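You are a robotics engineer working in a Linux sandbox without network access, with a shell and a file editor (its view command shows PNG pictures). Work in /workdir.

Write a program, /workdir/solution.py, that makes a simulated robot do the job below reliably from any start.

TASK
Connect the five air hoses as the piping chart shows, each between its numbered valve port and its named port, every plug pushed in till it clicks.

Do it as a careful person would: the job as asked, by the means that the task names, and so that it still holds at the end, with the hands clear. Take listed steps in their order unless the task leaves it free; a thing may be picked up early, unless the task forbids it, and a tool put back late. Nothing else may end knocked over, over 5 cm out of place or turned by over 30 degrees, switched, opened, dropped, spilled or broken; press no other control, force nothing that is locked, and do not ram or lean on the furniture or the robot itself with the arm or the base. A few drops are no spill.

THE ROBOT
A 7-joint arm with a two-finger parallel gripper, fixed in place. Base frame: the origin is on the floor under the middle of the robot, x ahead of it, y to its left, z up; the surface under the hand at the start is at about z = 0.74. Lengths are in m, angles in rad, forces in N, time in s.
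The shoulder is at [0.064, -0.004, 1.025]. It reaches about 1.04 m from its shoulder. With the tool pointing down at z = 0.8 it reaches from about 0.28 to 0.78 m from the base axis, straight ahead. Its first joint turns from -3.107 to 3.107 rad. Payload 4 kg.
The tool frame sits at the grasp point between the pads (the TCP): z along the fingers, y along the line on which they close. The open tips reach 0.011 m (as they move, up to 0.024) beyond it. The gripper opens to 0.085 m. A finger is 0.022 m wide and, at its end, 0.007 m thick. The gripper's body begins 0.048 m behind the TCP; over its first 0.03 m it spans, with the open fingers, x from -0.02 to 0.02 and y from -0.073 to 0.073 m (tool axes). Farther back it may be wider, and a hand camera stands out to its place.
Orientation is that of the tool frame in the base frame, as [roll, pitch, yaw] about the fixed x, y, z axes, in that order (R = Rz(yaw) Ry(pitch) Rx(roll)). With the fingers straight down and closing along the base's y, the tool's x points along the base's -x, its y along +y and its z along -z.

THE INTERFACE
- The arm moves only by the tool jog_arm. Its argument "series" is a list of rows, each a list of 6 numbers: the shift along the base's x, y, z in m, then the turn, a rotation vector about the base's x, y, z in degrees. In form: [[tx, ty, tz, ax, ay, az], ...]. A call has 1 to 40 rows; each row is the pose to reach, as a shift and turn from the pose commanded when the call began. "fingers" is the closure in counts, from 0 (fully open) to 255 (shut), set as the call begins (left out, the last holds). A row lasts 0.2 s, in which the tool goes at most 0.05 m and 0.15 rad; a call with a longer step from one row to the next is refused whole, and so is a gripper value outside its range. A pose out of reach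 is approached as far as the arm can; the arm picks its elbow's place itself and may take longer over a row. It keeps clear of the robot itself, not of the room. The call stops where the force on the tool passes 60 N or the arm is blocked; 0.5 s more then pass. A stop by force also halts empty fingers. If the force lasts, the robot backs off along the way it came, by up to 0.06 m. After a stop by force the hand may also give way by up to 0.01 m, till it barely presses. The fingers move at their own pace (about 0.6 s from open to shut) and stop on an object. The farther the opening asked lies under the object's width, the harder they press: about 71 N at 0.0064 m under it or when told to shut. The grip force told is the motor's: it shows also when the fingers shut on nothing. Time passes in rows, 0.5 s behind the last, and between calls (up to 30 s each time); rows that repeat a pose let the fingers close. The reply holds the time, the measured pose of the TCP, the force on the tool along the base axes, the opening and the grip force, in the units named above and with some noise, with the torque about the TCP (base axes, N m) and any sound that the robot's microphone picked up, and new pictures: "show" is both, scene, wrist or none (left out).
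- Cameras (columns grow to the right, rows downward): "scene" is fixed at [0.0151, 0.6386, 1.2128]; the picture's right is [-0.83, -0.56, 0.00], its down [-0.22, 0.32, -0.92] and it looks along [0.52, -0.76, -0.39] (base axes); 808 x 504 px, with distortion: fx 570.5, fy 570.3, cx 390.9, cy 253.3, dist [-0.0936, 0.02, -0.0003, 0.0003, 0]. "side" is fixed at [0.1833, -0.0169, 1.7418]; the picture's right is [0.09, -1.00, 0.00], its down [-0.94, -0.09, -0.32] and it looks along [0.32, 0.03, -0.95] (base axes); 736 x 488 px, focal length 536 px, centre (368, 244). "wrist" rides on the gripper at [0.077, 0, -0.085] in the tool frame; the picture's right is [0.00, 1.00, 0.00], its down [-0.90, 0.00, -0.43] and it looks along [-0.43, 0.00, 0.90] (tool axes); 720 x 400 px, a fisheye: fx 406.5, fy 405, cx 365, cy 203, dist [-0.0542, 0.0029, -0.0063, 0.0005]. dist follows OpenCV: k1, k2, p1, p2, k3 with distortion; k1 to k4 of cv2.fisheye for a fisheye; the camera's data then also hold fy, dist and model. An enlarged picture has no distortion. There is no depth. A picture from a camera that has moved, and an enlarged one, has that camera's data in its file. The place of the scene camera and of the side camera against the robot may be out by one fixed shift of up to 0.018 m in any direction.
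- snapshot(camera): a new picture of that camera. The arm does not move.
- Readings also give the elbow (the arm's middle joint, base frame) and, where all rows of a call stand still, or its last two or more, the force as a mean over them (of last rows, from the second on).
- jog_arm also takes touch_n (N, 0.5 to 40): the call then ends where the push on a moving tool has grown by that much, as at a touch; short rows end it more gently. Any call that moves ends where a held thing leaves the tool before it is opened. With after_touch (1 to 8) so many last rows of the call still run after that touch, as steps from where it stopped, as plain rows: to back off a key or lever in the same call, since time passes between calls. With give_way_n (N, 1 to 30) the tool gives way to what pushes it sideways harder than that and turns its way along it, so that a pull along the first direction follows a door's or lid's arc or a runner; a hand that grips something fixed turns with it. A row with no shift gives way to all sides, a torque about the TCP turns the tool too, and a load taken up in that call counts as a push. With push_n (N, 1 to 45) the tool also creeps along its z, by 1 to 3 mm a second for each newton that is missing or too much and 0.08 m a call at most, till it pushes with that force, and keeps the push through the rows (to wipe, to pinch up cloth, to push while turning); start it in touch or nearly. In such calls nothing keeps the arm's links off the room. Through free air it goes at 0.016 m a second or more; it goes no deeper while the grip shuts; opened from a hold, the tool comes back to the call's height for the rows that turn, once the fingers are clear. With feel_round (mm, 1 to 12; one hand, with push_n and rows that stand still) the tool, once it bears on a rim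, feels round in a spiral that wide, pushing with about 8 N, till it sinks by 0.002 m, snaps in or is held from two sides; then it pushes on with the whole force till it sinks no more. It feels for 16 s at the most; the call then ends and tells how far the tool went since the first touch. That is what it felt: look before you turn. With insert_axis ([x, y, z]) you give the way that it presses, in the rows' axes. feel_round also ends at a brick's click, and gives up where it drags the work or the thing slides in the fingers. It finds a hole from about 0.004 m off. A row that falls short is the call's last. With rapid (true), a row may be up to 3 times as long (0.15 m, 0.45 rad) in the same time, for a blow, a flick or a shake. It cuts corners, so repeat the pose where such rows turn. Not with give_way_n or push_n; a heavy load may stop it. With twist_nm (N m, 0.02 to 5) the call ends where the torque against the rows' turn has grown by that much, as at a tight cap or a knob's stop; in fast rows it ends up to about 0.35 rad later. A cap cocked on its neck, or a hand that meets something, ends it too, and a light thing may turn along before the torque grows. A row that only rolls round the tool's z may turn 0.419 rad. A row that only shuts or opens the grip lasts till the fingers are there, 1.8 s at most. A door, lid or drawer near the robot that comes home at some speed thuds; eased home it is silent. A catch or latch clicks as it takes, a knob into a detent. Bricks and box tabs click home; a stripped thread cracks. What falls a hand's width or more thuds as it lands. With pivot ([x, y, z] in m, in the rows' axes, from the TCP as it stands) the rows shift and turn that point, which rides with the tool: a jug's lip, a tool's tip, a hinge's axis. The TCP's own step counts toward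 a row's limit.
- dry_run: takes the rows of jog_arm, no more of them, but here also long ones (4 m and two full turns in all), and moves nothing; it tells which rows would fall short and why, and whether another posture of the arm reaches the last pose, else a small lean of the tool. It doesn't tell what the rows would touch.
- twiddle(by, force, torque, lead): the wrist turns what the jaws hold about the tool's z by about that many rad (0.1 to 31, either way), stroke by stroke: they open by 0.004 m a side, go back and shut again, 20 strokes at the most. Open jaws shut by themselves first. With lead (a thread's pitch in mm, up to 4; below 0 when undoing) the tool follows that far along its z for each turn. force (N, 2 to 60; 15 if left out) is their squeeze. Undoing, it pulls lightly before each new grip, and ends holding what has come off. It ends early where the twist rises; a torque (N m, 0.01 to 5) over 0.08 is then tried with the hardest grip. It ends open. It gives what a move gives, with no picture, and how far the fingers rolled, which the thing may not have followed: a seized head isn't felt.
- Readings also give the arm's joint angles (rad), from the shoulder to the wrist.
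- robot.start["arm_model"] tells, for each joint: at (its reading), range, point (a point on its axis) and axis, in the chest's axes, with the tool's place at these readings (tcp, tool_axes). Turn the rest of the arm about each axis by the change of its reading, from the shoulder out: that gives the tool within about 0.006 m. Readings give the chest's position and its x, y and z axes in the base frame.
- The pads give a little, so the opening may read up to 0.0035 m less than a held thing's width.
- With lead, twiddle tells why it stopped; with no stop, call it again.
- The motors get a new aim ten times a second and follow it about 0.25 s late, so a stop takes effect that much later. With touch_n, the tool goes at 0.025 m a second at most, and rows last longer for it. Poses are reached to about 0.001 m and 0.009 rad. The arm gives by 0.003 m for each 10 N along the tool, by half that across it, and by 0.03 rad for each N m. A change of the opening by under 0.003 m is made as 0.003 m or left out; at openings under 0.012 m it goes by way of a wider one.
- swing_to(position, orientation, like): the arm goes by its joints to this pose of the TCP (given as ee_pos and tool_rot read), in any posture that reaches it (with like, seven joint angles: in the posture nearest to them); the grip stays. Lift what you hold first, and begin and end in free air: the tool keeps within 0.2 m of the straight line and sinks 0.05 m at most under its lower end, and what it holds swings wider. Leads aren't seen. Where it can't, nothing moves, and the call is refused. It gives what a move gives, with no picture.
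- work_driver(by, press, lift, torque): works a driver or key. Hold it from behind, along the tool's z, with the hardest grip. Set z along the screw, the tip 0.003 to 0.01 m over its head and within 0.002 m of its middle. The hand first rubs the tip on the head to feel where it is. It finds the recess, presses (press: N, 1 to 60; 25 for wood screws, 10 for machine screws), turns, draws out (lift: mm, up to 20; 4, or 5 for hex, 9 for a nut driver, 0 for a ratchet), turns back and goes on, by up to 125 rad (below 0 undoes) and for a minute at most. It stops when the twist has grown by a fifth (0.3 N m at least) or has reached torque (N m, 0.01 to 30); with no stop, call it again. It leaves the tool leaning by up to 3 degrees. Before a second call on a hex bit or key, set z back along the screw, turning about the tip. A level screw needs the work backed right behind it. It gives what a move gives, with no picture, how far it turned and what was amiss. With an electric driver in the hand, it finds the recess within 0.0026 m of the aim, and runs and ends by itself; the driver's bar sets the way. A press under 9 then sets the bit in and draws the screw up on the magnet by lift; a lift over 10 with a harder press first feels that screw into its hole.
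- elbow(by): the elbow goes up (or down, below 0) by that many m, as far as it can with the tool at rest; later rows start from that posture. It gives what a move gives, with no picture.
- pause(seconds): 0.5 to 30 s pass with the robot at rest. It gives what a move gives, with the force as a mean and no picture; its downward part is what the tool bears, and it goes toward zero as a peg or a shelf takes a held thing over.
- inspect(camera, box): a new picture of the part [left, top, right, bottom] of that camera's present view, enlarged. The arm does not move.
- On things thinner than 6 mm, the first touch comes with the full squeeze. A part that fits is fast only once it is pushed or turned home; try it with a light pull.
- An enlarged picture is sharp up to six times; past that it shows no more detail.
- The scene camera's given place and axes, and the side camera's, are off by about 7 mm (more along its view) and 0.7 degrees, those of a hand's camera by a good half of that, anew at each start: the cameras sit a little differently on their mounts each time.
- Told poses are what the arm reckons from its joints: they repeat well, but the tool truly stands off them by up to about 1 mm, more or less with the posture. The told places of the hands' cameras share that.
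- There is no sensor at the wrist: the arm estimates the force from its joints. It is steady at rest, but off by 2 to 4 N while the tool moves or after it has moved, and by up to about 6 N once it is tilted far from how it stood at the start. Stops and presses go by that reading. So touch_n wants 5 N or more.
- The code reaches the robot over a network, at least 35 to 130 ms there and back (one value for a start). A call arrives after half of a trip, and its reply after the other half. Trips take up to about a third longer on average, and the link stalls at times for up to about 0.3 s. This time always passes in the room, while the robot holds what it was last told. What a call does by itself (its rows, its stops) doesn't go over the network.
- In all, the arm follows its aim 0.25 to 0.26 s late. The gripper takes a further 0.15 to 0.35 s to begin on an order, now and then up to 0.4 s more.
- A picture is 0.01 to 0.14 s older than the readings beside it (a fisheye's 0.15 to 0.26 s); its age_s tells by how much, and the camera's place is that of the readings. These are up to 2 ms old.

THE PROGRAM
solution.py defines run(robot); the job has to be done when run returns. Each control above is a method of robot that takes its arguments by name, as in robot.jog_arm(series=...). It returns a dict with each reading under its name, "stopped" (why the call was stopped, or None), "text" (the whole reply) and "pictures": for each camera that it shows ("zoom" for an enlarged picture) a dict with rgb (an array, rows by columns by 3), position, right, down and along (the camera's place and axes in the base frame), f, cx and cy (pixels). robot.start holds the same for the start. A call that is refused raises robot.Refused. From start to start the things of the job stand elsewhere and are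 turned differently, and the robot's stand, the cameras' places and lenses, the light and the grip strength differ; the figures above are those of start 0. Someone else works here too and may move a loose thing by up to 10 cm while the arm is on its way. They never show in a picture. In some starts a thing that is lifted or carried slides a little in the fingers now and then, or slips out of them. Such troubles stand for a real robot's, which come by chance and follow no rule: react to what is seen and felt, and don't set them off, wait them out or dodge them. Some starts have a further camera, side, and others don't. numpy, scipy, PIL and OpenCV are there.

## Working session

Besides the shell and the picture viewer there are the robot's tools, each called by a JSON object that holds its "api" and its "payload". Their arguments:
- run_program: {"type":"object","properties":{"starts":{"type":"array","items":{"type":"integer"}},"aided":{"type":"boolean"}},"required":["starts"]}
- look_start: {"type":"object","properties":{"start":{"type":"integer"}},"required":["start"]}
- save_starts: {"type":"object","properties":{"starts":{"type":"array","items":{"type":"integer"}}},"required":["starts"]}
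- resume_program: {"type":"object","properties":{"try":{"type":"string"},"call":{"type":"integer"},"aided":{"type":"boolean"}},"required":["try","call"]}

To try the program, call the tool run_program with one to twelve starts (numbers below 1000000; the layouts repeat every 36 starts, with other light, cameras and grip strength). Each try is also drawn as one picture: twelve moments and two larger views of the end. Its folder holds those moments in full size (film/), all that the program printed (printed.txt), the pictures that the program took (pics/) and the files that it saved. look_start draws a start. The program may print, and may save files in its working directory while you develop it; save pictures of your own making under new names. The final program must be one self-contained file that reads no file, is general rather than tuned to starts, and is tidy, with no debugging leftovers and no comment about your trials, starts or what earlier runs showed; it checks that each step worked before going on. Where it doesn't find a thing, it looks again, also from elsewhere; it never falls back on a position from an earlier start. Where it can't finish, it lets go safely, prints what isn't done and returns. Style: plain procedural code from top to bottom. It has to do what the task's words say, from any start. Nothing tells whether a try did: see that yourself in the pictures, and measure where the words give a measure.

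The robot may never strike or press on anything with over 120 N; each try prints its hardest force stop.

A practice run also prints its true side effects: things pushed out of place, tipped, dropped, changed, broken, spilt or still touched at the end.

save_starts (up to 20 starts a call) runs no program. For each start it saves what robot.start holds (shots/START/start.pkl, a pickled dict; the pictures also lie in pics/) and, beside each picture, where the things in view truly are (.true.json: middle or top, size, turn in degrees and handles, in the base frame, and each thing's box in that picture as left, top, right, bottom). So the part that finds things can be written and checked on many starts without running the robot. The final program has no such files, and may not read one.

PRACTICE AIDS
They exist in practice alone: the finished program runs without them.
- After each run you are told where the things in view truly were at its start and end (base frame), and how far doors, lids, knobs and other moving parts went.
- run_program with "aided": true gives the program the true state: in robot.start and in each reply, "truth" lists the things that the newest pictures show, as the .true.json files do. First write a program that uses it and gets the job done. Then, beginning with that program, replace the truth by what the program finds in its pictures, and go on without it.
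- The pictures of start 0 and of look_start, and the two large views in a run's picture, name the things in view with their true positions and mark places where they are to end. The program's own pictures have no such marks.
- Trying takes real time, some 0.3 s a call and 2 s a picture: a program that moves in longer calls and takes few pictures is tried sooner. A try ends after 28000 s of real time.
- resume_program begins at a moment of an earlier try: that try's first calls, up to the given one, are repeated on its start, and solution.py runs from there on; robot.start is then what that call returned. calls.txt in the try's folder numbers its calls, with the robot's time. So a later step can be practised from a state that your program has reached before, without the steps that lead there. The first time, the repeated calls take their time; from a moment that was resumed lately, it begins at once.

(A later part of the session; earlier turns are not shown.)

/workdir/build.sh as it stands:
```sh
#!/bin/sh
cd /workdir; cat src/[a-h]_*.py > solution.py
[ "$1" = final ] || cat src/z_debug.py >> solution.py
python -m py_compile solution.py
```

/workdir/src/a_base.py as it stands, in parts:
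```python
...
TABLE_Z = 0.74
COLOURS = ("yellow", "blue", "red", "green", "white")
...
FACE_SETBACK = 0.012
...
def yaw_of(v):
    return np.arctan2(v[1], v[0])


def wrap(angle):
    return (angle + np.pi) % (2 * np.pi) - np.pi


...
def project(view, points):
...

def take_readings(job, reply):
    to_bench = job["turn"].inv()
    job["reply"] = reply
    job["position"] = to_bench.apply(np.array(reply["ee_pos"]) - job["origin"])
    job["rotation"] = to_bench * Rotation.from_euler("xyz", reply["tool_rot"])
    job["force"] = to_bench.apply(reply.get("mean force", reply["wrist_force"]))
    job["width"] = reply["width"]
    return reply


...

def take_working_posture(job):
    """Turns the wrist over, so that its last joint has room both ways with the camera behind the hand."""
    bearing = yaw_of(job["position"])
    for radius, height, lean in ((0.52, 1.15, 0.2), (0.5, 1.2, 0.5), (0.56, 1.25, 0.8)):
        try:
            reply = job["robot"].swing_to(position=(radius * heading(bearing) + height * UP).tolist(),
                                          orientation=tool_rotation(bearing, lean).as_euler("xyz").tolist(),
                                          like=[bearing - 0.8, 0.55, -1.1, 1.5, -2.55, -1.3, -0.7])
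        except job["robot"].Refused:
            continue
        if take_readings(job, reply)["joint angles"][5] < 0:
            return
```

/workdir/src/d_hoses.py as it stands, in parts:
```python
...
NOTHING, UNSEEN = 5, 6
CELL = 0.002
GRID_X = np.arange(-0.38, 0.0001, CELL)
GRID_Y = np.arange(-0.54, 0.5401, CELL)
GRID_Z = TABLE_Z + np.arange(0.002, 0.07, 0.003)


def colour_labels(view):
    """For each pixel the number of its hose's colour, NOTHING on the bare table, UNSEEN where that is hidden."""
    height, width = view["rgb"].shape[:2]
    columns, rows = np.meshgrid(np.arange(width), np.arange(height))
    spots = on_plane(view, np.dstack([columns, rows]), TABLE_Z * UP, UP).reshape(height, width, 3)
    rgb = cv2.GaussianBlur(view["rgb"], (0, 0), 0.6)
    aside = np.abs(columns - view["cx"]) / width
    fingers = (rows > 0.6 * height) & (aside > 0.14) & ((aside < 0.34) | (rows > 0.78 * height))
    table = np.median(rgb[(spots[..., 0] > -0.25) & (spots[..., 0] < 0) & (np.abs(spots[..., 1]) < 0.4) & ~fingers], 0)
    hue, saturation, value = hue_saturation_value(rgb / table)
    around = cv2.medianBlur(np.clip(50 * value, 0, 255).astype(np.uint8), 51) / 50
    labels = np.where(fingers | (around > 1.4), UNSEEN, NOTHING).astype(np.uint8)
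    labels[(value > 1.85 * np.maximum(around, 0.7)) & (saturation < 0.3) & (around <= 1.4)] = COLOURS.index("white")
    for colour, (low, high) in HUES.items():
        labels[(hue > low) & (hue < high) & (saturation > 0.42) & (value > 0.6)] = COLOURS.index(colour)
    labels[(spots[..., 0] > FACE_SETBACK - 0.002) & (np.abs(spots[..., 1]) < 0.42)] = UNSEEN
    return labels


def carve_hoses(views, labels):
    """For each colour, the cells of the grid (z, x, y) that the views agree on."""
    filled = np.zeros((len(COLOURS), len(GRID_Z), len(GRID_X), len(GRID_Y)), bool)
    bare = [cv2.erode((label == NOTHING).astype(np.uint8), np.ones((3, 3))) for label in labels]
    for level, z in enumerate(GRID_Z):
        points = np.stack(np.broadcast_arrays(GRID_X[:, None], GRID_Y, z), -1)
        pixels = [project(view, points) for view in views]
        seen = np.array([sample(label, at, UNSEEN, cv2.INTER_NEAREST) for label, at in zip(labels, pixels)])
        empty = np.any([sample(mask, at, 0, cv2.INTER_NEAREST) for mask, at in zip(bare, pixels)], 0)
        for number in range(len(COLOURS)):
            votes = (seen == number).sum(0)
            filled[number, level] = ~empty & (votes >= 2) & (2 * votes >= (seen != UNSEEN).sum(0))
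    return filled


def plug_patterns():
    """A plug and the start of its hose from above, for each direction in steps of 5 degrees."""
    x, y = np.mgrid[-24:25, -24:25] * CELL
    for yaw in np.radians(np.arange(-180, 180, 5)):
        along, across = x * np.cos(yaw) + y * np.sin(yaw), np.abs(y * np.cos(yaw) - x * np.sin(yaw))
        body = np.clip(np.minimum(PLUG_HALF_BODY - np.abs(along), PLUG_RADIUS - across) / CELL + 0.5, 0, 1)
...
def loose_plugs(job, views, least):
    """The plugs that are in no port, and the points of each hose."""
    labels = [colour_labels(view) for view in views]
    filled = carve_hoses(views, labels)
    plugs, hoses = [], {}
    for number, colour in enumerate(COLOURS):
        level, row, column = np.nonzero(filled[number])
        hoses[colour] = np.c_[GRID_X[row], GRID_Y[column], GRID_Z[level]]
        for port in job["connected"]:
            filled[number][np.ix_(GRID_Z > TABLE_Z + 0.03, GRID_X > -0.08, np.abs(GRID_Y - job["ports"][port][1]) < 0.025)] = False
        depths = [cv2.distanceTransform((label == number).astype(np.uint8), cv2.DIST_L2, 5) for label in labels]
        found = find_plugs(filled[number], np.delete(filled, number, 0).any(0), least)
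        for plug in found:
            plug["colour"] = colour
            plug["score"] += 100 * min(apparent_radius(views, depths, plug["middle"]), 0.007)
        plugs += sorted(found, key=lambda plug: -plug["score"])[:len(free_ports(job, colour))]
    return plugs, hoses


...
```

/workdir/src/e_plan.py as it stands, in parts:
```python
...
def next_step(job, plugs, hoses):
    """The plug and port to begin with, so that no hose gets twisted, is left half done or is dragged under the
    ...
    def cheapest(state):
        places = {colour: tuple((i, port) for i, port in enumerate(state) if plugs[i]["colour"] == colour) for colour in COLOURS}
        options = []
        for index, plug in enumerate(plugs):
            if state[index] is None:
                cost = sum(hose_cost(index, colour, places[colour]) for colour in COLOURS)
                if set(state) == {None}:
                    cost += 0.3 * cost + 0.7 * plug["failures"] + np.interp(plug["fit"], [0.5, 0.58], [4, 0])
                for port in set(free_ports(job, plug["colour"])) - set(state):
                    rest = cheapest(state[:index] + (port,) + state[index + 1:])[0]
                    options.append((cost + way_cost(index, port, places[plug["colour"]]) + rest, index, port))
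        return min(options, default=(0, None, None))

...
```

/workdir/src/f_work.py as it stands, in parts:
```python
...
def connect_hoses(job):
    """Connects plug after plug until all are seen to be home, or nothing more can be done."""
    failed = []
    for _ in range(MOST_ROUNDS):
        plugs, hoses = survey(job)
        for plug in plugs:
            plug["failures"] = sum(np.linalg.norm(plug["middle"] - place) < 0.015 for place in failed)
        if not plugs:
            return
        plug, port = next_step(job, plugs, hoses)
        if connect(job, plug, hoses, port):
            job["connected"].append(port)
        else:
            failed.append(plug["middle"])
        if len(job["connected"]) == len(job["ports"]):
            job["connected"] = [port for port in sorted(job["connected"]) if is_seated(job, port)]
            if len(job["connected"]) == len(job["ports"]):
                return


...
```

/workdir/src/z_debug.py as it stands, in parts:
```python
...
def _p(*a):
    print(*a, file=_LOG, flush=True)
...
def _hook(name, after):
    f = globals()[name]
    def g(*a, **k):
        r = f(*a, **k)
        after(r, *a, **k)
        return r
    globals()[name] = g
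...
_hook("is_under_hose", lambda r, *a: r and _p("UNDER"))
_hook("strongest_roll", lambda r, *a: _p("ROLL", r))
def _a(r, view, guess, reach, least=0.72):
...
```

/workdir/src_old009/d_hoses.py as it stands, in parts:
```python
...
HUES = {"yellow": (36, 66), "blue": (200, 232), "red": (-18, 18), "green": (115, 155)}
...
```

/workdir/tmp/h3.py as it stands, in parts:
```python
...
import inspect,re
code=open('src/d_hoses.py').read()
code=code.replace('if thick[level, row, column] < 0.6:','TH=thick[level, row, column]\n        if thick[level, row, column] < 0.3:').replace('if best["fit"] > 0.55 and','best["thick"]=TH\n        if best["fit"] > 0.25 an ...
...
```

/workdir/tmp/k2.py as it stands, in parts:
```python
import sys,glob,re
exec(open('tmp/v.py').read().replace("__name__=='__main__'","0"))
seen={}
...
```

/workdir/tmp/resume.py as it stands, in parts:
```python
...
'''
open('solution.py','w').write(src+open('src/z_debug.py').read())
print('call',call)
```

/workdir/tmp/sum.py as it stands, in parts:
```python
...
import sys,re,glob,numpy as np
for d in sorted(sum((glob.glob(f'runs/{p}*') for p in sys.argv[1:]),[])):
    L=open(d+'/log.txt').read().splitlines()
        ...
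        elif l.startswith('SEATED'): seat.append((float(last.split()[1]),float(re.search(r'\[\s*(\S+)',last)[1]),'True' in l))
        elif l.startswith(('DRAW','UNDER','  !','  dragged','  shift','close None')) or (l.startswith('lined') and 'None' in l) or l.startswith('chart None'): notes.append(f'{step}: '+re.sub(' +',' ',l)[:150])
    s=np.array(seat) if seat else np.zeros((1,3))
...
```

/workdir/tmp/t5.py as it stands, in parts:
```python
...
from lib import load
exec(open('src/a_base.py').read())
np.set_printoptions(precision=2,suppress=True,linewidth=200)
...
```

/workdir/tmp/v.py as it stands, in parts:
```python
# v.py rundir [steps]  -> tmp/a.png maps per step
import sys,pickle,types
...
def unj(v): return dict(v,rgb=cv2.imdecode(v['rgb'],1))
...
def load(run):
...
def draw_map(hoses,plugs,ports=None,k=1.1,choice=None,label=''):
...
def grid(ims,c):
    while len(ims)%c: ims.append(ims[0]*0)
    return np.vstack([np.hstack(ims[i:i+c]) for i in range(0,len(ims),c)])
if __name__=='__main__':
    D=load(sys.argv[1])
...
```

```bash
cd /workdir && python - <<'EOF'
import pickle,glob,re,numpy as np
s=pickle.load(open('shots/0/start.pkl','rb'))
print(s['arm_model']['range'])
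for d in sorted(glob.glob('runs/01[2-6]_*')):
    q=[eval(l.split(' q ')[1]) for l in open(d+'/log.txt') if l.startswith('lined')]
    q=np.array(q)
    print(d[5:],'q6',' '.join('%.1f'%v for v in q[:,5]),'| q7 %.1f..%.1f'%(q[:,6].min(),q[:,6].max()),'q3 %.1f..%.1f'%(q[:,2].min(),q[:,2].max()),'q5 %.1f..%.1f'%(q[:,4].min(),q[:,4].max()),'q4max %.2f'%q[:,3].max())
EOF
```

```text
[[-3.05433, 3.05433], [-2.19911, 2.19911], [-3.05433, 3.05433], [0.03491, 2.53073], [-3.05433, 3.05433], [-2.04204, 2.04204], [-3.05433, 3.05433]]
012_start0 q6 -0.9 -0.6 -0.6 -0.6 -0.5 -0.6 -0.8 -0.6 -0.4 -0.6 -0.6 | q7 -1.5..-0.1 q3 -1.0..-0.5 q5 -2.2..-1.4 q4max 2.13
012_start23 q6 -0.5 -0.6 -0.2 -0.8 -0.6 -0.7 -0.7 -0.6 -0.7 -0.9 | q7 -1.6..-0.5 q3 -1.1..-0.3 q5 -2.3..-1.9 q4max 2.12
012_start30 q6 -0.9 -0.6 -0.6 -0.5 -0.7 -0.8 -0.5 -0.8 -0.5 -0.7 -0.6 0.5 | q7 -1.8..-0.1 q3 -1.1..0.3 q5 -2.2..-0.8 q4max 2.10
012_start33 q6 -0.5 -0.7 -0.7 -0.5 -0.5 -0.3 -0.5 -0.5 -0.4 -0.8 -0.8 | q7 -1.1..0.3 q3 -0.7..-0.2 q5 -2.7..-1.9 q4max 1.90
012_start35 q6 -0.7 -0.6 -0.7 -0.5 -0.5 -0.6 -0.5 -0.6 -0.6 -0.6 -0.6 -0.6 | q7 -1.0..0.3 q3 -0.6..-0.2 q5 -2.6..-2.0 q4max 1.72
012_start5 q6 -1.0 -1.0 -0.8 -1.0 -1.1 -0.8 -0.8 -0.3 -0.4 -0.3 0.4 | q7 -2.8..0.1 q3 -1.4..0.8 q5 -2.1..-0.9 q4max 2.26
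013_start10 q6 -0.3 -0.7 0.3 1.0 1.0 0.5 0.6 1.0 0.9 0.4 | q7 -2.6..-0.2 q3 -1.9..1.3 q5 -2.1..-1.0 q4max 2.21
013_start11 q6 -0.7 -0.6 -0.6 -0.6 -0.5 -0.6 -0.8 -0.6 -0.5 -0.7 | q7 -1.4..-0.0 q3 -0.9..-0.5 q5 -2.3..-1.9 q4max 1.95
013_start12 q6 -0.7 -0.6 -0.8 0.0 -0.6 -0.6 -0.5 -1.0 -0.6 -0.5 -0.8 | q7 -1.4..-0.0 q3 -0.9..-0.1 q5 -2.3..-1.7 q4max 2.12
013_start2 q6 -0.8 -0.6 -0.7 -0.4 -0.8 -0.6 -0.8 -0.6 -0.5 -0.3 | q7 -1.7..-0.1 q3 -1.0..-0.2 q5 -2.3..-1.4 q4max 2.13
013_start4 q6 -0.6 -0.6 -0.5 -0.5 -0.8 -0.6 -0.6 -0.6 -0.6 -0.5 -0.8 | q7 -1.4..-0.0 q3 -0.9..-0.5 q5 -2.2..-1.7 q4max 1.95
013_start6 q6 -0.5 -0.6 -0.4 -0.6 -0.9 -0.7 -0.9 -0.6 -0.2 -0.5 -0.5 | q7 -1.5..-0.0 q3 -1.0..-0.2 q5 -2.7..-1.9 q4max 1.91
013_start8 q6 -0.6 -0.6 -0.7 -0.8 -0.7 -1.0 -0.6 -0.6 -0.5 -0.6 -0.7 | q7 -1.0..-0.0 q3 -0.6..-0.2 q5 -2.6..-2.0 q4max 1.72
013_start9 q6 -0.7 -0.4 -0.3 -0.5 -1.0 -0.7 -0.7 -0.5 -0.7 -0.1 | q7 -1.8..-0.1 q3 -1.1..0.2 q5 -2.6..-1.5 q4max 2.11
014_start13 q6 -0.2 -0.5 -0.6 -0.9 -0.5 -0.2 -0.6 -0.5 -0.5 -0.7 | q7 -1.0..-0.0 q3 -0.6..-0.2 q5 -2.6..-2.3 q4max 1.90
014_start15 q6 -0.9 -0.6 -0.6 -0.5 -0.9 -1.0 -0.4 -0.7 -0.8 -0.5 | q7 -1.7..-0.2 q3 -1.3..-0.5 q5 -2.2..-1.4 q4max 2.12
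014_start16 q6 -0.5 -0.8 -0.5 -0.3 -0.5 -0.7 -0.6 -0.4 -0.6 -0.3 | q7 -1.1..0.2 q3 -0.7..-0.1 q5 -2.6..-2.1 q4max 1.81
014_start17 q6 -0.6 -0.4 -0.4 -0.6 -0.7 -0.6 -0.7 -0.4 -0.4 -0.4 -0.4 -0.9 -1.4 | q7 -1.3..0.5 q3 -1.1..0.0 q5 -2.6..-1.5 q4max 1.95
014_start18 q6 -0.5 -0.5 -0.5 -0.5 -0.6 -0.7 -0.6 -0.8 -0.6 -0.1 | q7 -1.0..0.0 q3 -0.6..-0.1 q5 -2.7..-2.4 q4max 1.92
014_start19 q6 -0.5 -0.7 -0.5 -0.6 -0.5 -0.6 -0.5 -0.6 -0.9 -0.5 -0.5 | q7 -1.0..0.3 q3 -0.7..-0.3 q5 -2.6..-2.1 q4max 1.74
014_start20 q6 -0.6 -0.9 -0.8 -0.7 -0.6 -0.5 -0.8 -0.7 -0.4 -0.6 | q7 -1.8..-0.3 q3 -1.1..-0.5 q5 -2.2..-1.4 q4max 2.11
014_start21 q6 -0.7 -0.5 -0.7 -0.6 -0.5 -0.7 -0.6 -0.5 -0.6 -0.5 -0.3 | q7 -1.1..0.3 q3 -0.8..-0.1 q5 -2.7..-2.1 q4max 1.80
014_start22 q6 -0.5 -0.5 -0.5 -0.6 -0.9 -0.6 -0.5 -0.6 -0.5 -0.4 -0.4 0.4 0.4 0.8 | q7 -3.0..-0.0 q3 -0.6..1.0 q5 -2.6..-0.9 q4max 1.86
015_start24 q6 -0.6 -0.5 -0.5 -0.7 -0.5 -0.7 -1.0 -0.3 -0.5 -0.5 | q7 -1.3..0.0 q3 -0.7..-0.3 q5 -2.6..-2.1 q4max 1.83
015_start25 q6 -0.9 -0.9 -0.5 -0.5 -0.5 -0.5 -0.5 -0.6 -0.7 -0.6 -0.7 | q7 -1.2..0.0 q3 -0.9..-0.1 q5 -2.6..-2.0 q4max 1.75
015_start27 q6 -0.8 -0.7 -0.6 -0.6 -0.5 -0.5 -1.5 -1.0 -0.8 -0.6 | q7 -1.6..-0.1 q3 -1.7..-0.5 q5 -2.1..-1.5 q4max 2.12
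015_start28 q6 -0.6 -0.7 -0.6 -0.8 -0.9 -0.3 -0.6 -0.7 -1.0 -0.7 | q7 -0.9..0.1 q3 -0.7..-0.2 q5 -2.6..-2.3 q4max 1.70
015_start29 q6 -0.3 -0.7 -0.5 -0.5 -0.5 -0.7 -0.7 -0.5 -0.5 -0.5 -0.7 | q7 -2.0..-0.0 q3 -1.0..-0.4 q5 -2.2..-1.5 q4max 2.14
015_start31 q6 -0.6 -0.7 -0.6 -0.6 -0.7 -0.8 -0.9 -0.9 -0.8 -0.6 -0.6 | q7 -0.9..0.0 q3 -0.6..-0.3 q5 -2.7..-2.3 q4max 1.54
015_start32 q6 -0.6 -0.8 -0.9 -0.6 -0.7 -0.6 -0.3 -0.6 -0.7 -0.4 -0.6 | q7 -0.8..0.4 q3 -0.7..-0.3 q5 -2.6..-2.1 q4max 1.72
015_start34 q6 -0.7 -0.6 -0.6 -0.7 -0.3 -0.6 -0.4 -0.8 -0.8 -1.0 | q7 -1.0..-0.0 q3 -0.6..-0.2 q5 -2.7..-2.3 q4max 1.71
016_start37 q6 -0.7 -0.8 -0.6 -0.1 -0.3 -0.6 -0.8 -0.8 -0.6 -0.6 | q7 -1.9..-0.1 q3 -1.0..-0.3 q5 -2.3..-1.4 q4max 2.13
016_start39 q6 -0.6 -0.6 -0.6 -0.6 -0.9 -0.8 -1.0 -0.5 -0.7 -0.6 | q7 -1.1..0.1 q3 -0.5..-0.3 q5 -2.6..-2.2 q4max 1.59
016_start43 q6 -0.8 -0.7 -0.5 -0.9 -0.3 -0.7 -0.6 -0.5 -0.3 -0.5 0.0 | q7 -1.2..0.2 q3 -1.1..0.1 q5 -2.5..-1.6 q4max 2.13
016_start50 q6 -0.5 -0.7 -1.1 -0.9 -0.7 -0.6 -0.6 -0.4 -0.4 -0.6 -0.6 | q7 -1.5..-0.1 q3 -1.4..-0.5 q5 -2.2..-1.7 q4max 2.12
016_start51 q6 -0.8 -0.6 -0.5 -0.6 -0.8 -1.0 -0.4 -0.8 -0.8 -0.7 -0.7 | q7 -1.7..-0.2 q3 -1.3..-0.6 q5 -2.2..-1.4 q4max 2.11
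016_start52 q6 -0.5 -0.8 -0.5 -0.3 -0.5 -0.7 -0.6 -0.5 -0.5 -0.6 -0.6 -0.5 | q7 -1.1..0.2 q3 -0.7..-0.1 q5 -2.6..-2.1 q4max 1.81
016_start56 q6 -0.5 -1.0 -0.6 -0.7 -0.8 -0.0 1.0 1.4 0.8 0.8 | q7 -3.0..-0.4 q3 -1.2..1.7 q5 -2.2..-1.1 q4max 2.12
016_start58 q6 -0.5 -0.5 -0.7 -0.4 -0.6 -0.4 -0.4 -0.6 -0.6 -0.7 -0.6 | q7 -1.1..-0.1 q3 -0.6..0.0 q5 -2.6..-2.1 q4max 1.73
016_start62 q6 -0.5 -0.5 -0.5 -0.6 -0.2 -0.5 -0.6 -0.6 -0.8 -0.6 -0.9 | q7 -1.0..-0.2 q3 -0.6..-0.0 q5 -2.6..-2.1 q4max 1.85
016_start64 q6 -0.6 -0.7 -0.7 -0.6 -0.8 -0.9 -0.3 -0.6 -0.7 -0.7 -0.7 | q7 -0.9..0.1 q3 -0.7..-0.2 q5 -2.6..-2.1 q4max 1.68
```

```bash
cd /workdir && python - <<'EOF'
import sys
exec(open('tmp/v.py').read().replace("__name__=='__main__'","0"))
D=load('runs/016_start56')
ims=[]
for st in (4,5):
    for v in D['steps'][st]['views']:
        v=unj(v)
        px=project(v,np.array([-0.009,0.144,0.748]))
        if 40<px[0]<680 and 20<px[1]<380:
            im=cv2.getRectSubPix(v['rgb'],(130,100),tuple(map(float,px)))
            ims.append(cv2.resize(im[::-1,::-1,::-1],None,fx=3,fy=3,interpolation=cv2.INTER_CUBIC))
cv2.imwrite('tmp/a.png',grid(ims,4))
print([(p['colour'],round(p['fit'],2),round(p['score'],2)) for st in (1,5,9,16) for p in D['steps'][st]['plugs'] if p['colour']=='yellow'])
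EOF
```

```text
[('yellow', np.float32(0.57), np.float32(1.56)), ('yellow', np.float32(0.55), np.float64(1.27)), ('yellow', np.float32(0.57), np.float32(1.56)), ('yellow', np.float32(0.63), np.float64(1.24)), ('yellow', np.float32(0.57), np.float32(1.55)), ('yellow', np.float32(0.63), np.float64(1.23)), ('yellow', np.float32(0.58), np.float32(1.53)), ('yellow', np.float32(0.6), np.float64(1.25))]
```

View /workdir/tmp/a.png

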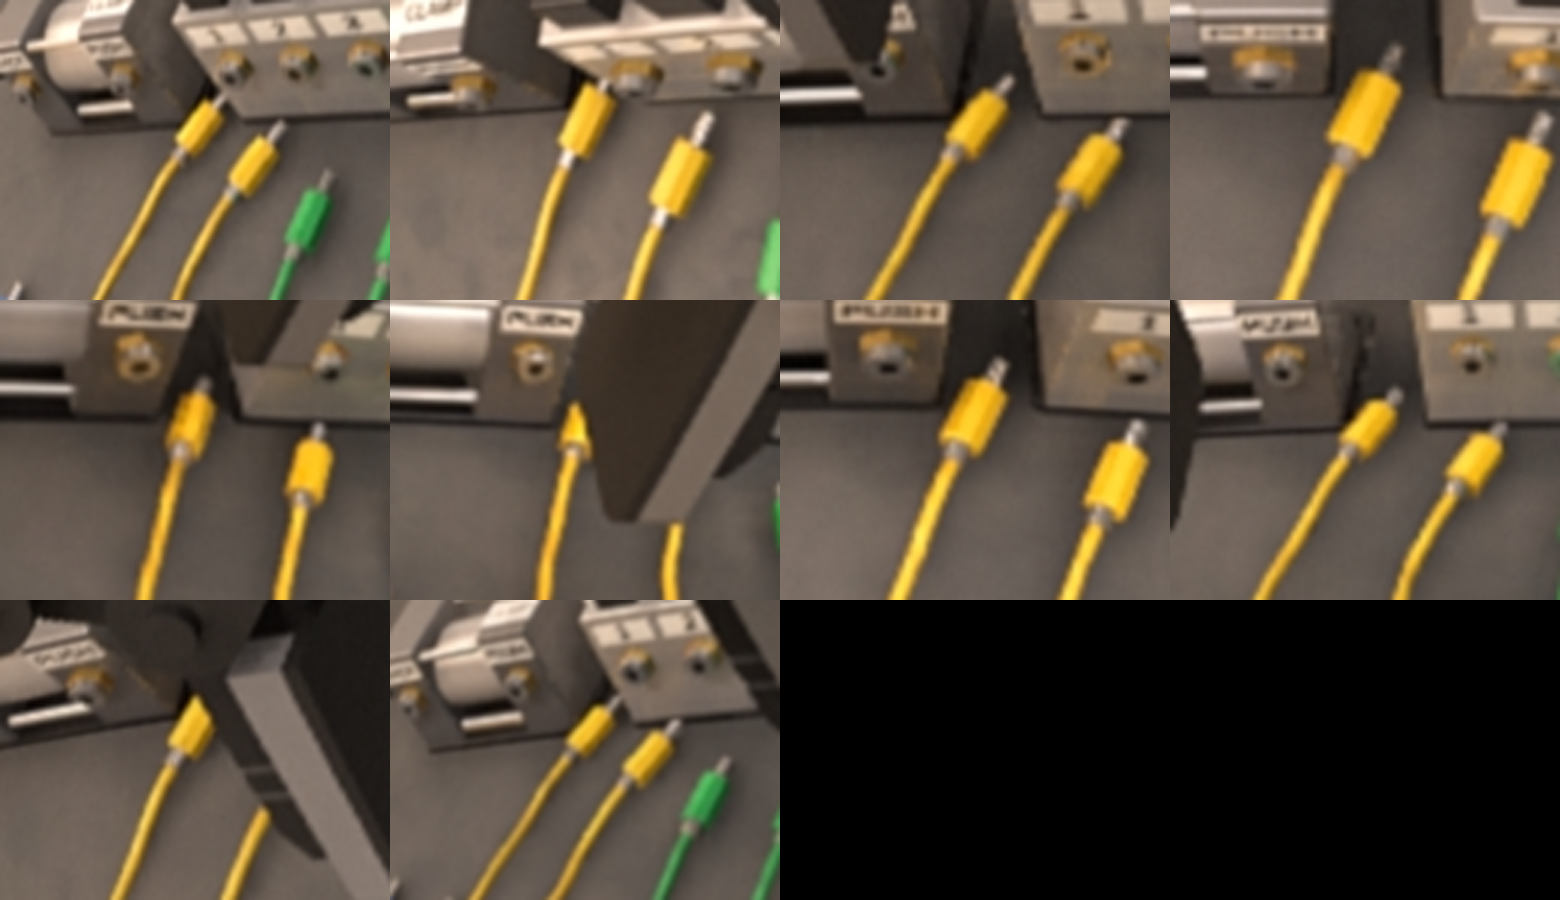

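```bash
cd /workdir && awk '/== step 9 /,/== step 10/' runs/016_start50/log.txt | cut -c1-200; awk '/== step 9 /,/== step 10/' runs/015_start31/log.txt | cut -c1-200; python - <<'EOF'
def sub(f,a,b):
    s=open(f).read(); assert s.count(a)==1,(f,a,s.count(a)); open(f,'w').write(s.replace(a,b))
sub('src/d_hoses.py','GRID_X = np.arange(-0.38, 0.0001, CELL)','GRID_X = np.arange(-0.38, 0.0301, CELL)')
sub('src/d_hoses.py','''    for colour, (low, high) in HUES.items():
        labels[(hue > low) & (hue < high) & (saturation > 0.42) & (value > 0.6)] = COLOURS.index(colour)
    labels[(spots[..., 0] > FACE_SETBACK - 0.002) & (np.abs(spots[..., 1]) < 0.42)] = UNSEEN
    return labels
''','''    for colour, (low, high) in HUES.items():
        labels[(hue > low) & (hue < high) & (saturation > 0.42) & (value > 0.6)] = COLOURS.index(colour)
    in_gap = (np.abs(spots[..., 1:2] - ports[:, 1]).min(2) > 0.023) & (spots[..., 0] < 0.045) & (labels != NOTHING)
    labels[(spots[..., 0] > FACE_SETBACK - 0.002) & (np.abs(spots[..., 1]) < 0.42) & ~in_gap] = UNSEEN
    return labels
''')
sub('src/d_hoses.py','def colour_labels(view):','def colour_labels(view, ports):')
sub('src/d_hoses.py','labels = [colour_labels(view) for view in views]','labels = [colour_labels(view, job["ports"]) for view in views]')
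EOF
cat > tmp/k3.py <<'EOF'
# compare plug detection of the present source with the logged one
import sys,glob
exec(open('tmp/v.py').read().replace("__name__=='__main__'","0"))
from multiprocessing import Pool
def one(a):
    run,steps=a
    D=load(run);out=[];ims=[]
    for i in (steps or range(len(D['steps']))):
        S=D['steps'][i]
        plugs,hoses=loose_plugs(S['job'],[unj(v) for v in S['views']],0.55)
        old=[p for p in S['plugs'] if p['fit']>0.55]
        f=lambda p:"%s(%d,%d,%d %d° f%.2f s%.2f)"%(p["colour"][0],*(p["middle"]*1000-[0,0,740]),np.degrees(p["yaw"]),p['fit'],p["score"])
        same=lambda p,q:p['colour']==q['colour'] and np.linalg.norm(p['middle']-q['middle'])<0.006 and abs(wrap(p['yaw']-q['yaw']))<0.5
        new=[f(p) for p in plugs if not any(same(p,q) for q in old)];gone=[f(p) for p in old if not any(same(p,q) for q in plugs)]
        if new or gone: out.append(f'{run[5:]} {i} +{new} -{gone}')
        if steps: ims.append(draw_map({c:p-[0.03,0,0] for c,p in hoses.items()},[dict(p,middle=p['middle']-[0.03,0,0]) for p in plugs],S['job']['ports']-[0.03,0,0],label=f'{run[5:]} {i}'))
    return out,ims
if __name__=='__main__':
    jobs=[]
    for a in sys.argv[1:]:
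        p,*st=a.split(':')
        jobs+=[(r,[int(s) for s in st]) for r in sorted(glob.glob(f'runs/{p}*'))]
    ims=[]
    for out,im in Pool(4).imap(one,jobs):
        for o in out: print(o,flush=True)
        ims+=im
    if ims: cv2.imwrite('tmp/a.png',grid(ims,3))
EOF
nproc; time python tmp/k3.py 016_start56:0:1:15:16 014_start20:0:4 013_start9:0:8 016_start51:8
```

```text
== step 9 t 832.4 calls 324 y(-129,172,8 14° 1.4)
choice yellow [-130.  172.  748.] port 0 failures 0
  fit 0.61 [-1.1 -0.6  2.2] [ 0.1 -1.   0.1]
close (array([ 0.3, -0.6,  0. ]), array([0.1, 1. ]))
  gripcost 1.65
grasp True cost 1.65 lean 0.32 open 0.024 side [ 0. 24.  0.] slide [38.6 10.5  0. ] w 0.0161 dz [-0.3 -0.4 -0.1]
  fit 0.21 [-2.8  0.7 -2.3] [ 0.4 13.  -0.9]
  fit 0.28 [-8.4  0.6 -0.7] [-1.  22.2 -0.2]
lined w 0.0161 None q [0.204, 0.707, -0.545, 1.904, -2.093, -0.597, -1.482]
  shift [-60.   0.   0.]

== step 10 t 918.0 calls 349 y(-115,284,9 45° 1.6)
== step 9 t 662.4 calls 244 y(-147,-73,9 -35° 1.5) y(-175,-83,8 -29° 1.4) r(-73,-151,8 10° 1.6) r(-85,-91,8 10° 1.5)
choice yellow [-148.   -74.   749.5] port 0 failures 1
  fit 0.68 [-2.1  0.3  0.2] [-0.7 11.   1.2]
close (array([-0.8,  1. , -1.5]), array([  1.2, -11. ]))
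  gripcost 1.74
grasp True cost 1.74 lean 0.11 open 0.021 side [12.  0.  0.] slide [ 16.6 -11.1   0. ] w 0.0161 dz [0.2 0.7 1.7]
  fit 0.29 [-8.1  1.4 -3.3] [-0.4 11.4  0.5]
  fit 0.35 [-9.4  1.5 -2.4] [ 0.4 12.1  0.4]
lined w 0.0161 None q [1.255, 1.059, -0.367, 0.998, -2.529, -0.942, -0.939]
  shift [-60.   0.   0.]

== step 10 t 751.6 calls 269 y(-125,272,8 45° 1.6) y(-191,-77,8 -29° 1.5) r(-71,-151,8 5° 1.6) r(-87,-93,8 10° 1.5)
2
016_start56 0 +['y(4,144,12 -20° f0.68 s1.57)', 'b(22,-339,11 -65° f0.73 s1.65)'] -['b(-139,210,8 -10° f0.76 s1.62)']
016_start56 1 +['y(-29,160,8 145° f0.58 s1.21)', 'b(22,-339,9 -59° f0.68 s1.65)'] -['b(-123,268,9 -10° f0.75 s1.61)']
016_start56 15 +['y(4,144,12 -20° f0.67 s1.56)'] -[]
016_start56 16 +['y(2,144,15 -25° f0.59 s1.51)'] -['y(-55,106,8 150° f0.60 s1.25)']
014_start20 0 +['y(2,144,11 -25° f0.65 s1.54)', 'b(22,-341,8 -65° f0.69 s1.60)'] -['b(-141,210,9 -10° f0.74 s1.59)']
014_start20 4 +['y(4,144,11 -25° f0.65 s1.56)'] -[]
real	0m30.474s
user	0m49.000s
sys	0m1.406s
```

View /workdir/tmp/a.png

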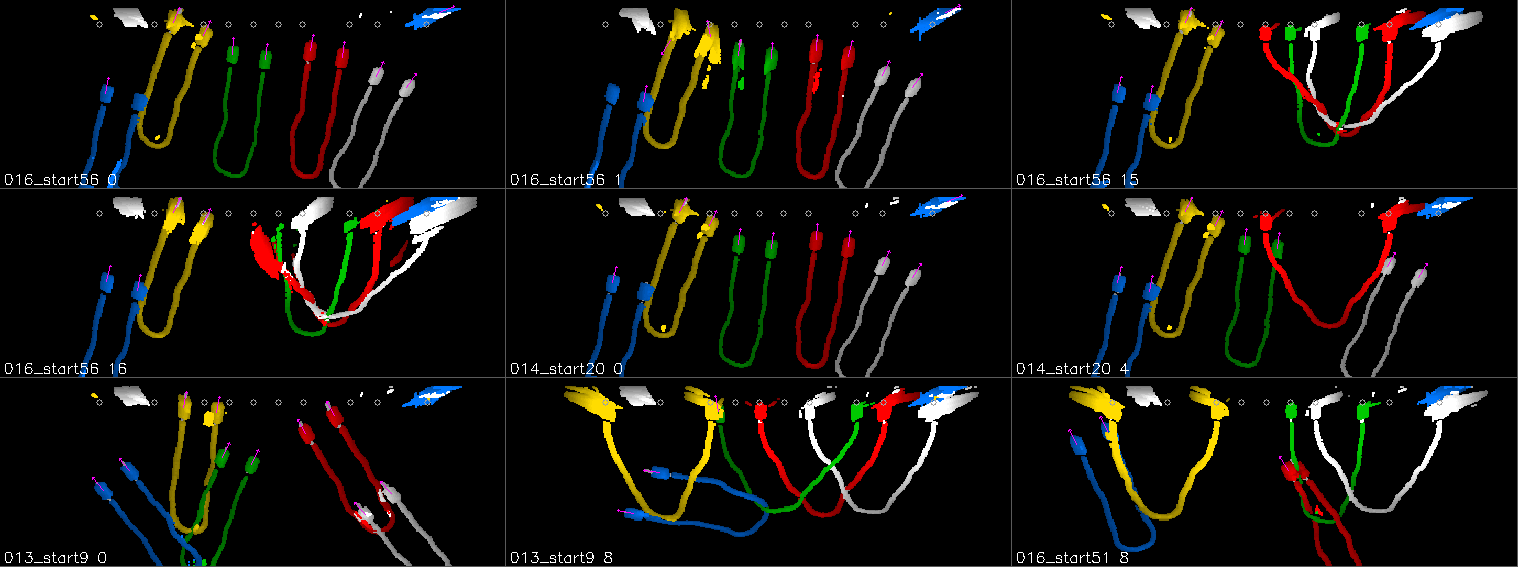

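```bash
cd /workdir && cp src_old014/d_hoses.py src/d_hoses.py && python - <<'EOF'
def sub(f,a,b):
    s=open(f).read(); assert s.count(a)==1,(f,a,s.count(a)); open(f,'w').write(s.replace(a,b))
f='src/d_hoses.py'
sub(f,'GRID_X = np.arange(-0.38, 0.0001, CELL)','GRID_X = np.arange(-0.38, 0.0301, CELL)')
sub(f,'''GRID_Z = TABLE_Z + np.arange(0.002, 0.07, 0.003)
''','''GRID_Z = TABLE_Z + np.arange(0.002, 0.07, 0.003)
LYING_HEIGHT = TABLE_Z + 0.018
''')
sub(f,'''    """For each pixel the number of its hose's colour, NOTHING on the bare table, UNSEEN where that is hidden."""''',
'''    """For each pixel the number of its hose's colour, NOTHING on the bare table, UNSEEN where that is hidden.

    Gives them twice: for what lies on the table, which may reach between the fixture's blocks, and for what hangs.
    """''')
sub(f,'''    labels[(spots[..., 0] > FACE_SETBACK - 0.002) & (np.abs(spots[..., 1]) < 0.42)] = UNSEEN
    return labels
''','''    fixture = (spots[..., 0] > FACE_SETBACK - 0.002) & (np.abs(spots[..., 1]) < 0.42)
    return np.where(fixture & (labels == NOTHING), UNSEEN, labels), np.where(fixture, UNSEEN, labels)
''')
sub(f,'''def carve_hoses(views, labels):''','''def carve_hoses(views, lying, hanging):''')
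sub(f,'''np.ones((3, 3))) for label in labels]''','''np.ones((3, 3))) for label in lying]''')
sub(f,'''        pixels = [project(view, points) for view in views]
''','''        pixels = [project(view, points) for view in views]
        labels = lying if z < LYING_HEIGHT else hanging
''')
sub(f,'''(seen != UNSEEN).sum(0))
    return filled
''','''(seen != UNSEEN).sum(0))
    return np.array([without_fixture(cells) for cells in filled])


def without_fixture(cells):
    """The cells of one colour; behind the mouths only those that a hose on the table leads to."""
    parts = ndimage.label(ndimage.binary_dilation(cells[GRID_Z < LYING_HEIGHT].any(0), iterations=3))[0]
    return cells & ((GRID_X[:, None] < 0.001) | (np.isin(parts, parts[GRID_X < -0.05]) & (parts > 0)))
''')
sub(f,'''    labels = [colour_labels(view) for view in views]
    filled = carve_hoses(views, labels)
''','''    lying, hanging = zip(*(colour_labels(view) for view in views))
    filled = carve_hoses(views, lying, hanging)
''')
sub(f,'cv2.DIST_L2, 5) for label in labels]','cv2.DIST_L2, 5) for label in lying]')
sub('src/e_plan.py','np.interp(plug["fit"], [0.5, 0.58], [4, 0])','np.interp(plug["score"], [1.2, 1.38], [4, 0])')
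sub('src/a_base.py','''    bearing = yaw_of(job["position"])
    for radius, height, lean in''','''    bearing = yaw_of(job["reply"]["ee_pos"])
    for radius, height, lean in''')
sub('src/a_base.py','''        if take_readings(job, reply)["joint angles"][5] < 0:
            return
''','''        take_readings(job, reply)
        if in_working_posture(job):
            return
''')
sub('src/a_base.py','''def take_working_posture(job):''','''def in_working_posture(job):
    return job["reply"]["joint angles"][5] < 0


def take_working_posture(job):''')
sub('src/f_work.py','''        plug, port = next_step(job, plugs, hoses)
''','''        if not in_working_posture(job):
            take_working_posture(job)
        plug, port = next_step(job, plugs, hoses)
''')
sub('src/z_debug.py','''_hook("strongest_roll"''','''_hook("take_working_posture", lambda r, job: _p("POSTURE", job["reply"]["joint angles"]) if job["chart"] else None)
_hook("look_over", lambda r, job, nudge: _p("  q", job["reply"]["joint angles"]))
_hook("strongest_roll"''')
sub('tmp/sum.py',"""('DRAW','UNDER',""","""('DRAW','POSTURE',""")
EOF
sed -i 's/Pool(4)/Pool(2)/' tmp/k3.py; time python tmp/k3.py 016_start56:0:1:15:16 014_start20:0:4 013_start9:0:8 016_start51:8
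```

```text
016_start56 0 +['y(4,142,8 -29° f0.58 s1.48)'] -[]
016_start56 1 +['y(-29,160,8 150° f0.61 s1.19)'] -[]
016_start56 15 +['y(6,142,8 -29° f0.59 s1.47)'] -[]
014_start20 0 +['y(2,142,8 -29° f0.59 s1.48)'] -[]
014_start20 4 +['y(2,142,8 -29° f0.59 s1.49)'] -[]
real	0m36.992s
user	0m56.477s
sys	0m0.930s
```

View /workdir/tmp/a.png

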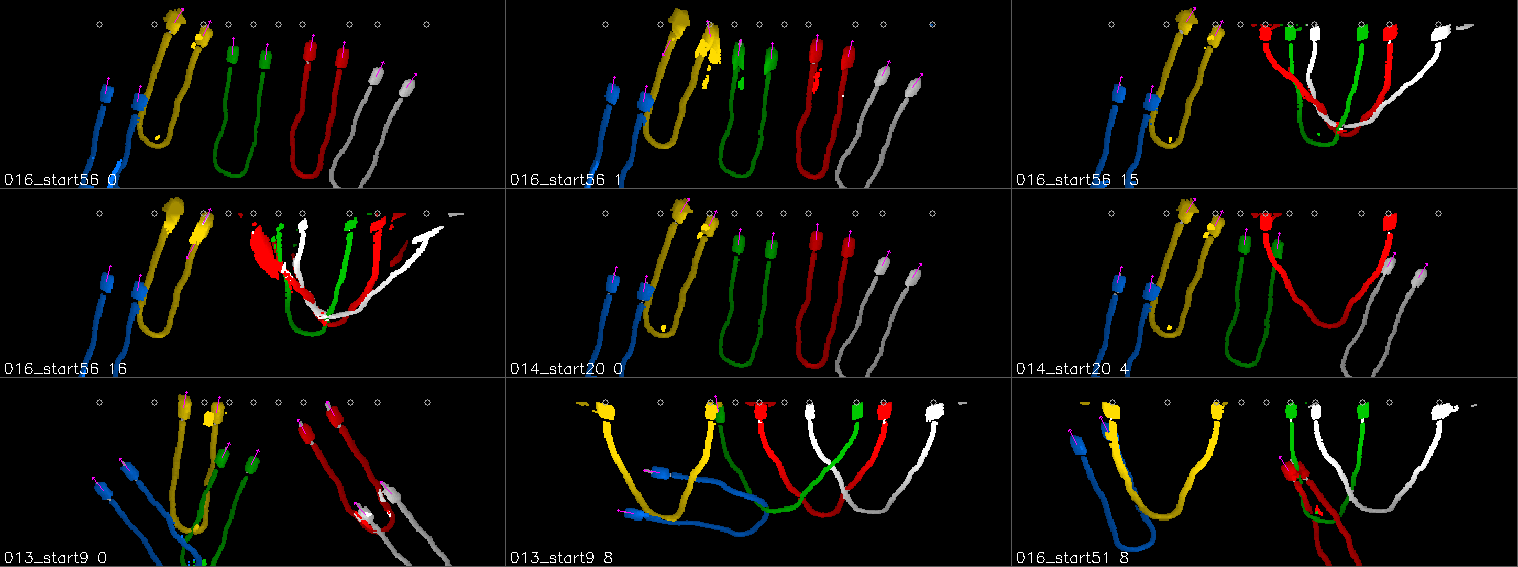

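```bash
cd /workdir && python - <<'EOF'
def sub(f,a,b):
    s=open(f).read(); assert s.count(a)==1,(f,a,s.count(a)); open(f,'w').write(s.replace(a,b))
f='src/d_hoses.py'
sub(f,'''    return np.where(fixture & (labels == NOTHING), UNSEEN, labels), np.where(fixture, UNSEEN, labels)''','''    return labels, np.where(fixture, UNSEEN, labels)''')
sub(f,'''np.ones((3, 3))) for label in lying]''','''np.ones((3, 3))) for label in hanging]''')
EOF
python tmp/k3.py 016_start56:0:1:15:16:20 014_start20:0:1:4:5; timeout 520 python tmp/k3.py 013_start9 013_start11 014_start16 014_start13 015_start25 015_start28 016_start50 013_start12
```

```text
016_start56 0 +['y(4,142,8 -29° f0.60 s1.50)'] -[]
016_start56 1 +['y(-29,160,8 150° f0.61 s1.19)'] -[]
016_start56 15 +['y(6,142,8 -29° f0.59 s1.48)'] -[]
014_start20 0 +['y(2,142,8 -29° f0.60 s1.50)'] -[]
014_start20 4 +['y(2,142,8 -29° f0.61 s1.51)'] -[]
014_start16 11 +['r(-75,-83,8 -155° f0.59 s0.98)'] -[]
014_start16 15 +['r(-17,-19,8 35° f0.56 s1.34)'] -[]
014_start16 18 +['r(-15,-33,8 -125° f0.60 s1.49)'] -['r(-15,-33,8 29° f0.70 s1.54)']
```

```bash
cd /workdir && python - <<'EOF'
def sub(f,a,b):
    s=open(f).read(); assert s.count(a)==1,(f,a,s.count(a)); open(f,'w').write(s.replace(a,b))
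f='src/d_hoses.py'
sub(f,'''    return labels, np.where(fixture, UNSEEN, labels)''','''    return np.where(fixture & (labels == NOTHING), UNSEEN, labels), np.where(fixture, UNSEEN, labels)''')
EOF
timeout 570 python tmp/k3.py 014_start16 013_start9 013_start11 014_start13 015_start25 015_start28 016_start50 013_start12 016_start64 016_start37 014_start15
```

```text
014_start16 11 +['r(-75,-83,8 -155° f0.59 s0.98)'] -[]
014_start16 15 +['r(-17,-19,8 35° f0.56 s1.34)'] -[]
014_start16 18 +['r(-15,-33,8 -125° f0.60 s1.49)'] -['r(-15,-33,8 29° f0.70 s1.54)']
```

```bash
cd /workdir && python - <<'EOF'
def sub(f,a,b):
    s=open(f).read(); assert s.count(a)==1,(f,a,s.count(a)); open(f,'w').write(s.replace(a,b))
f='src/d_hoses.py'
sub(f,'''            filled[number][np.ix_(GRID_Z > TABLE_Z + 0.03, GRID_X > -0.08, np.abs(GRID_Y - job["ports"][port][1]) < 0.025)] = False
''','''            aside = np.abs(GRID_Y - job["ports"][port][1])
            filled[number][np.ix_(GRID_Z > TABLE_Z + 0.03, GRID_X > -0.08, aside < 0.025)] = False
            if port in job["chart"][colour]:
                filled[number][:, GRID_X > 0.001] &= aside > 0.04
''')
EOF
timeout 570 python tmp/k3.py 014_start16:11:13:15:16:17:18:19:21:22 016_start56:0:15 014_start20:0:4:6:7; ./build.sh
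```

```text
014_start16 11 +['r(-75,-83,8 -155° f0.59 s0.98)'] -[]
014_start16 15 +['r(-17,-19,8 35° f0.57 s1.35)'] -[]
016_start56 0 +['y(4,142,8 -29° f0.58 s1.48)'] -[]
016_start56 15 +['y(6,142,8 -29° f0.59 s1.47)'] -[]
014_start20 0 +['y(2,142,8 -29° f0.59 s1.48)'] -[]
014_start20 4 +['y(2,142,8 -29° f0.59 s1.49)'] -[]
014_start20 6 +['y(2,142,8 -29° f0.59 s1.48)'] -[]
014_start20 7 +['y(-31,160,8 150° f0.58 s1.18)'] -['y(-57,106,8 145° f0.56 s1.25)']
```

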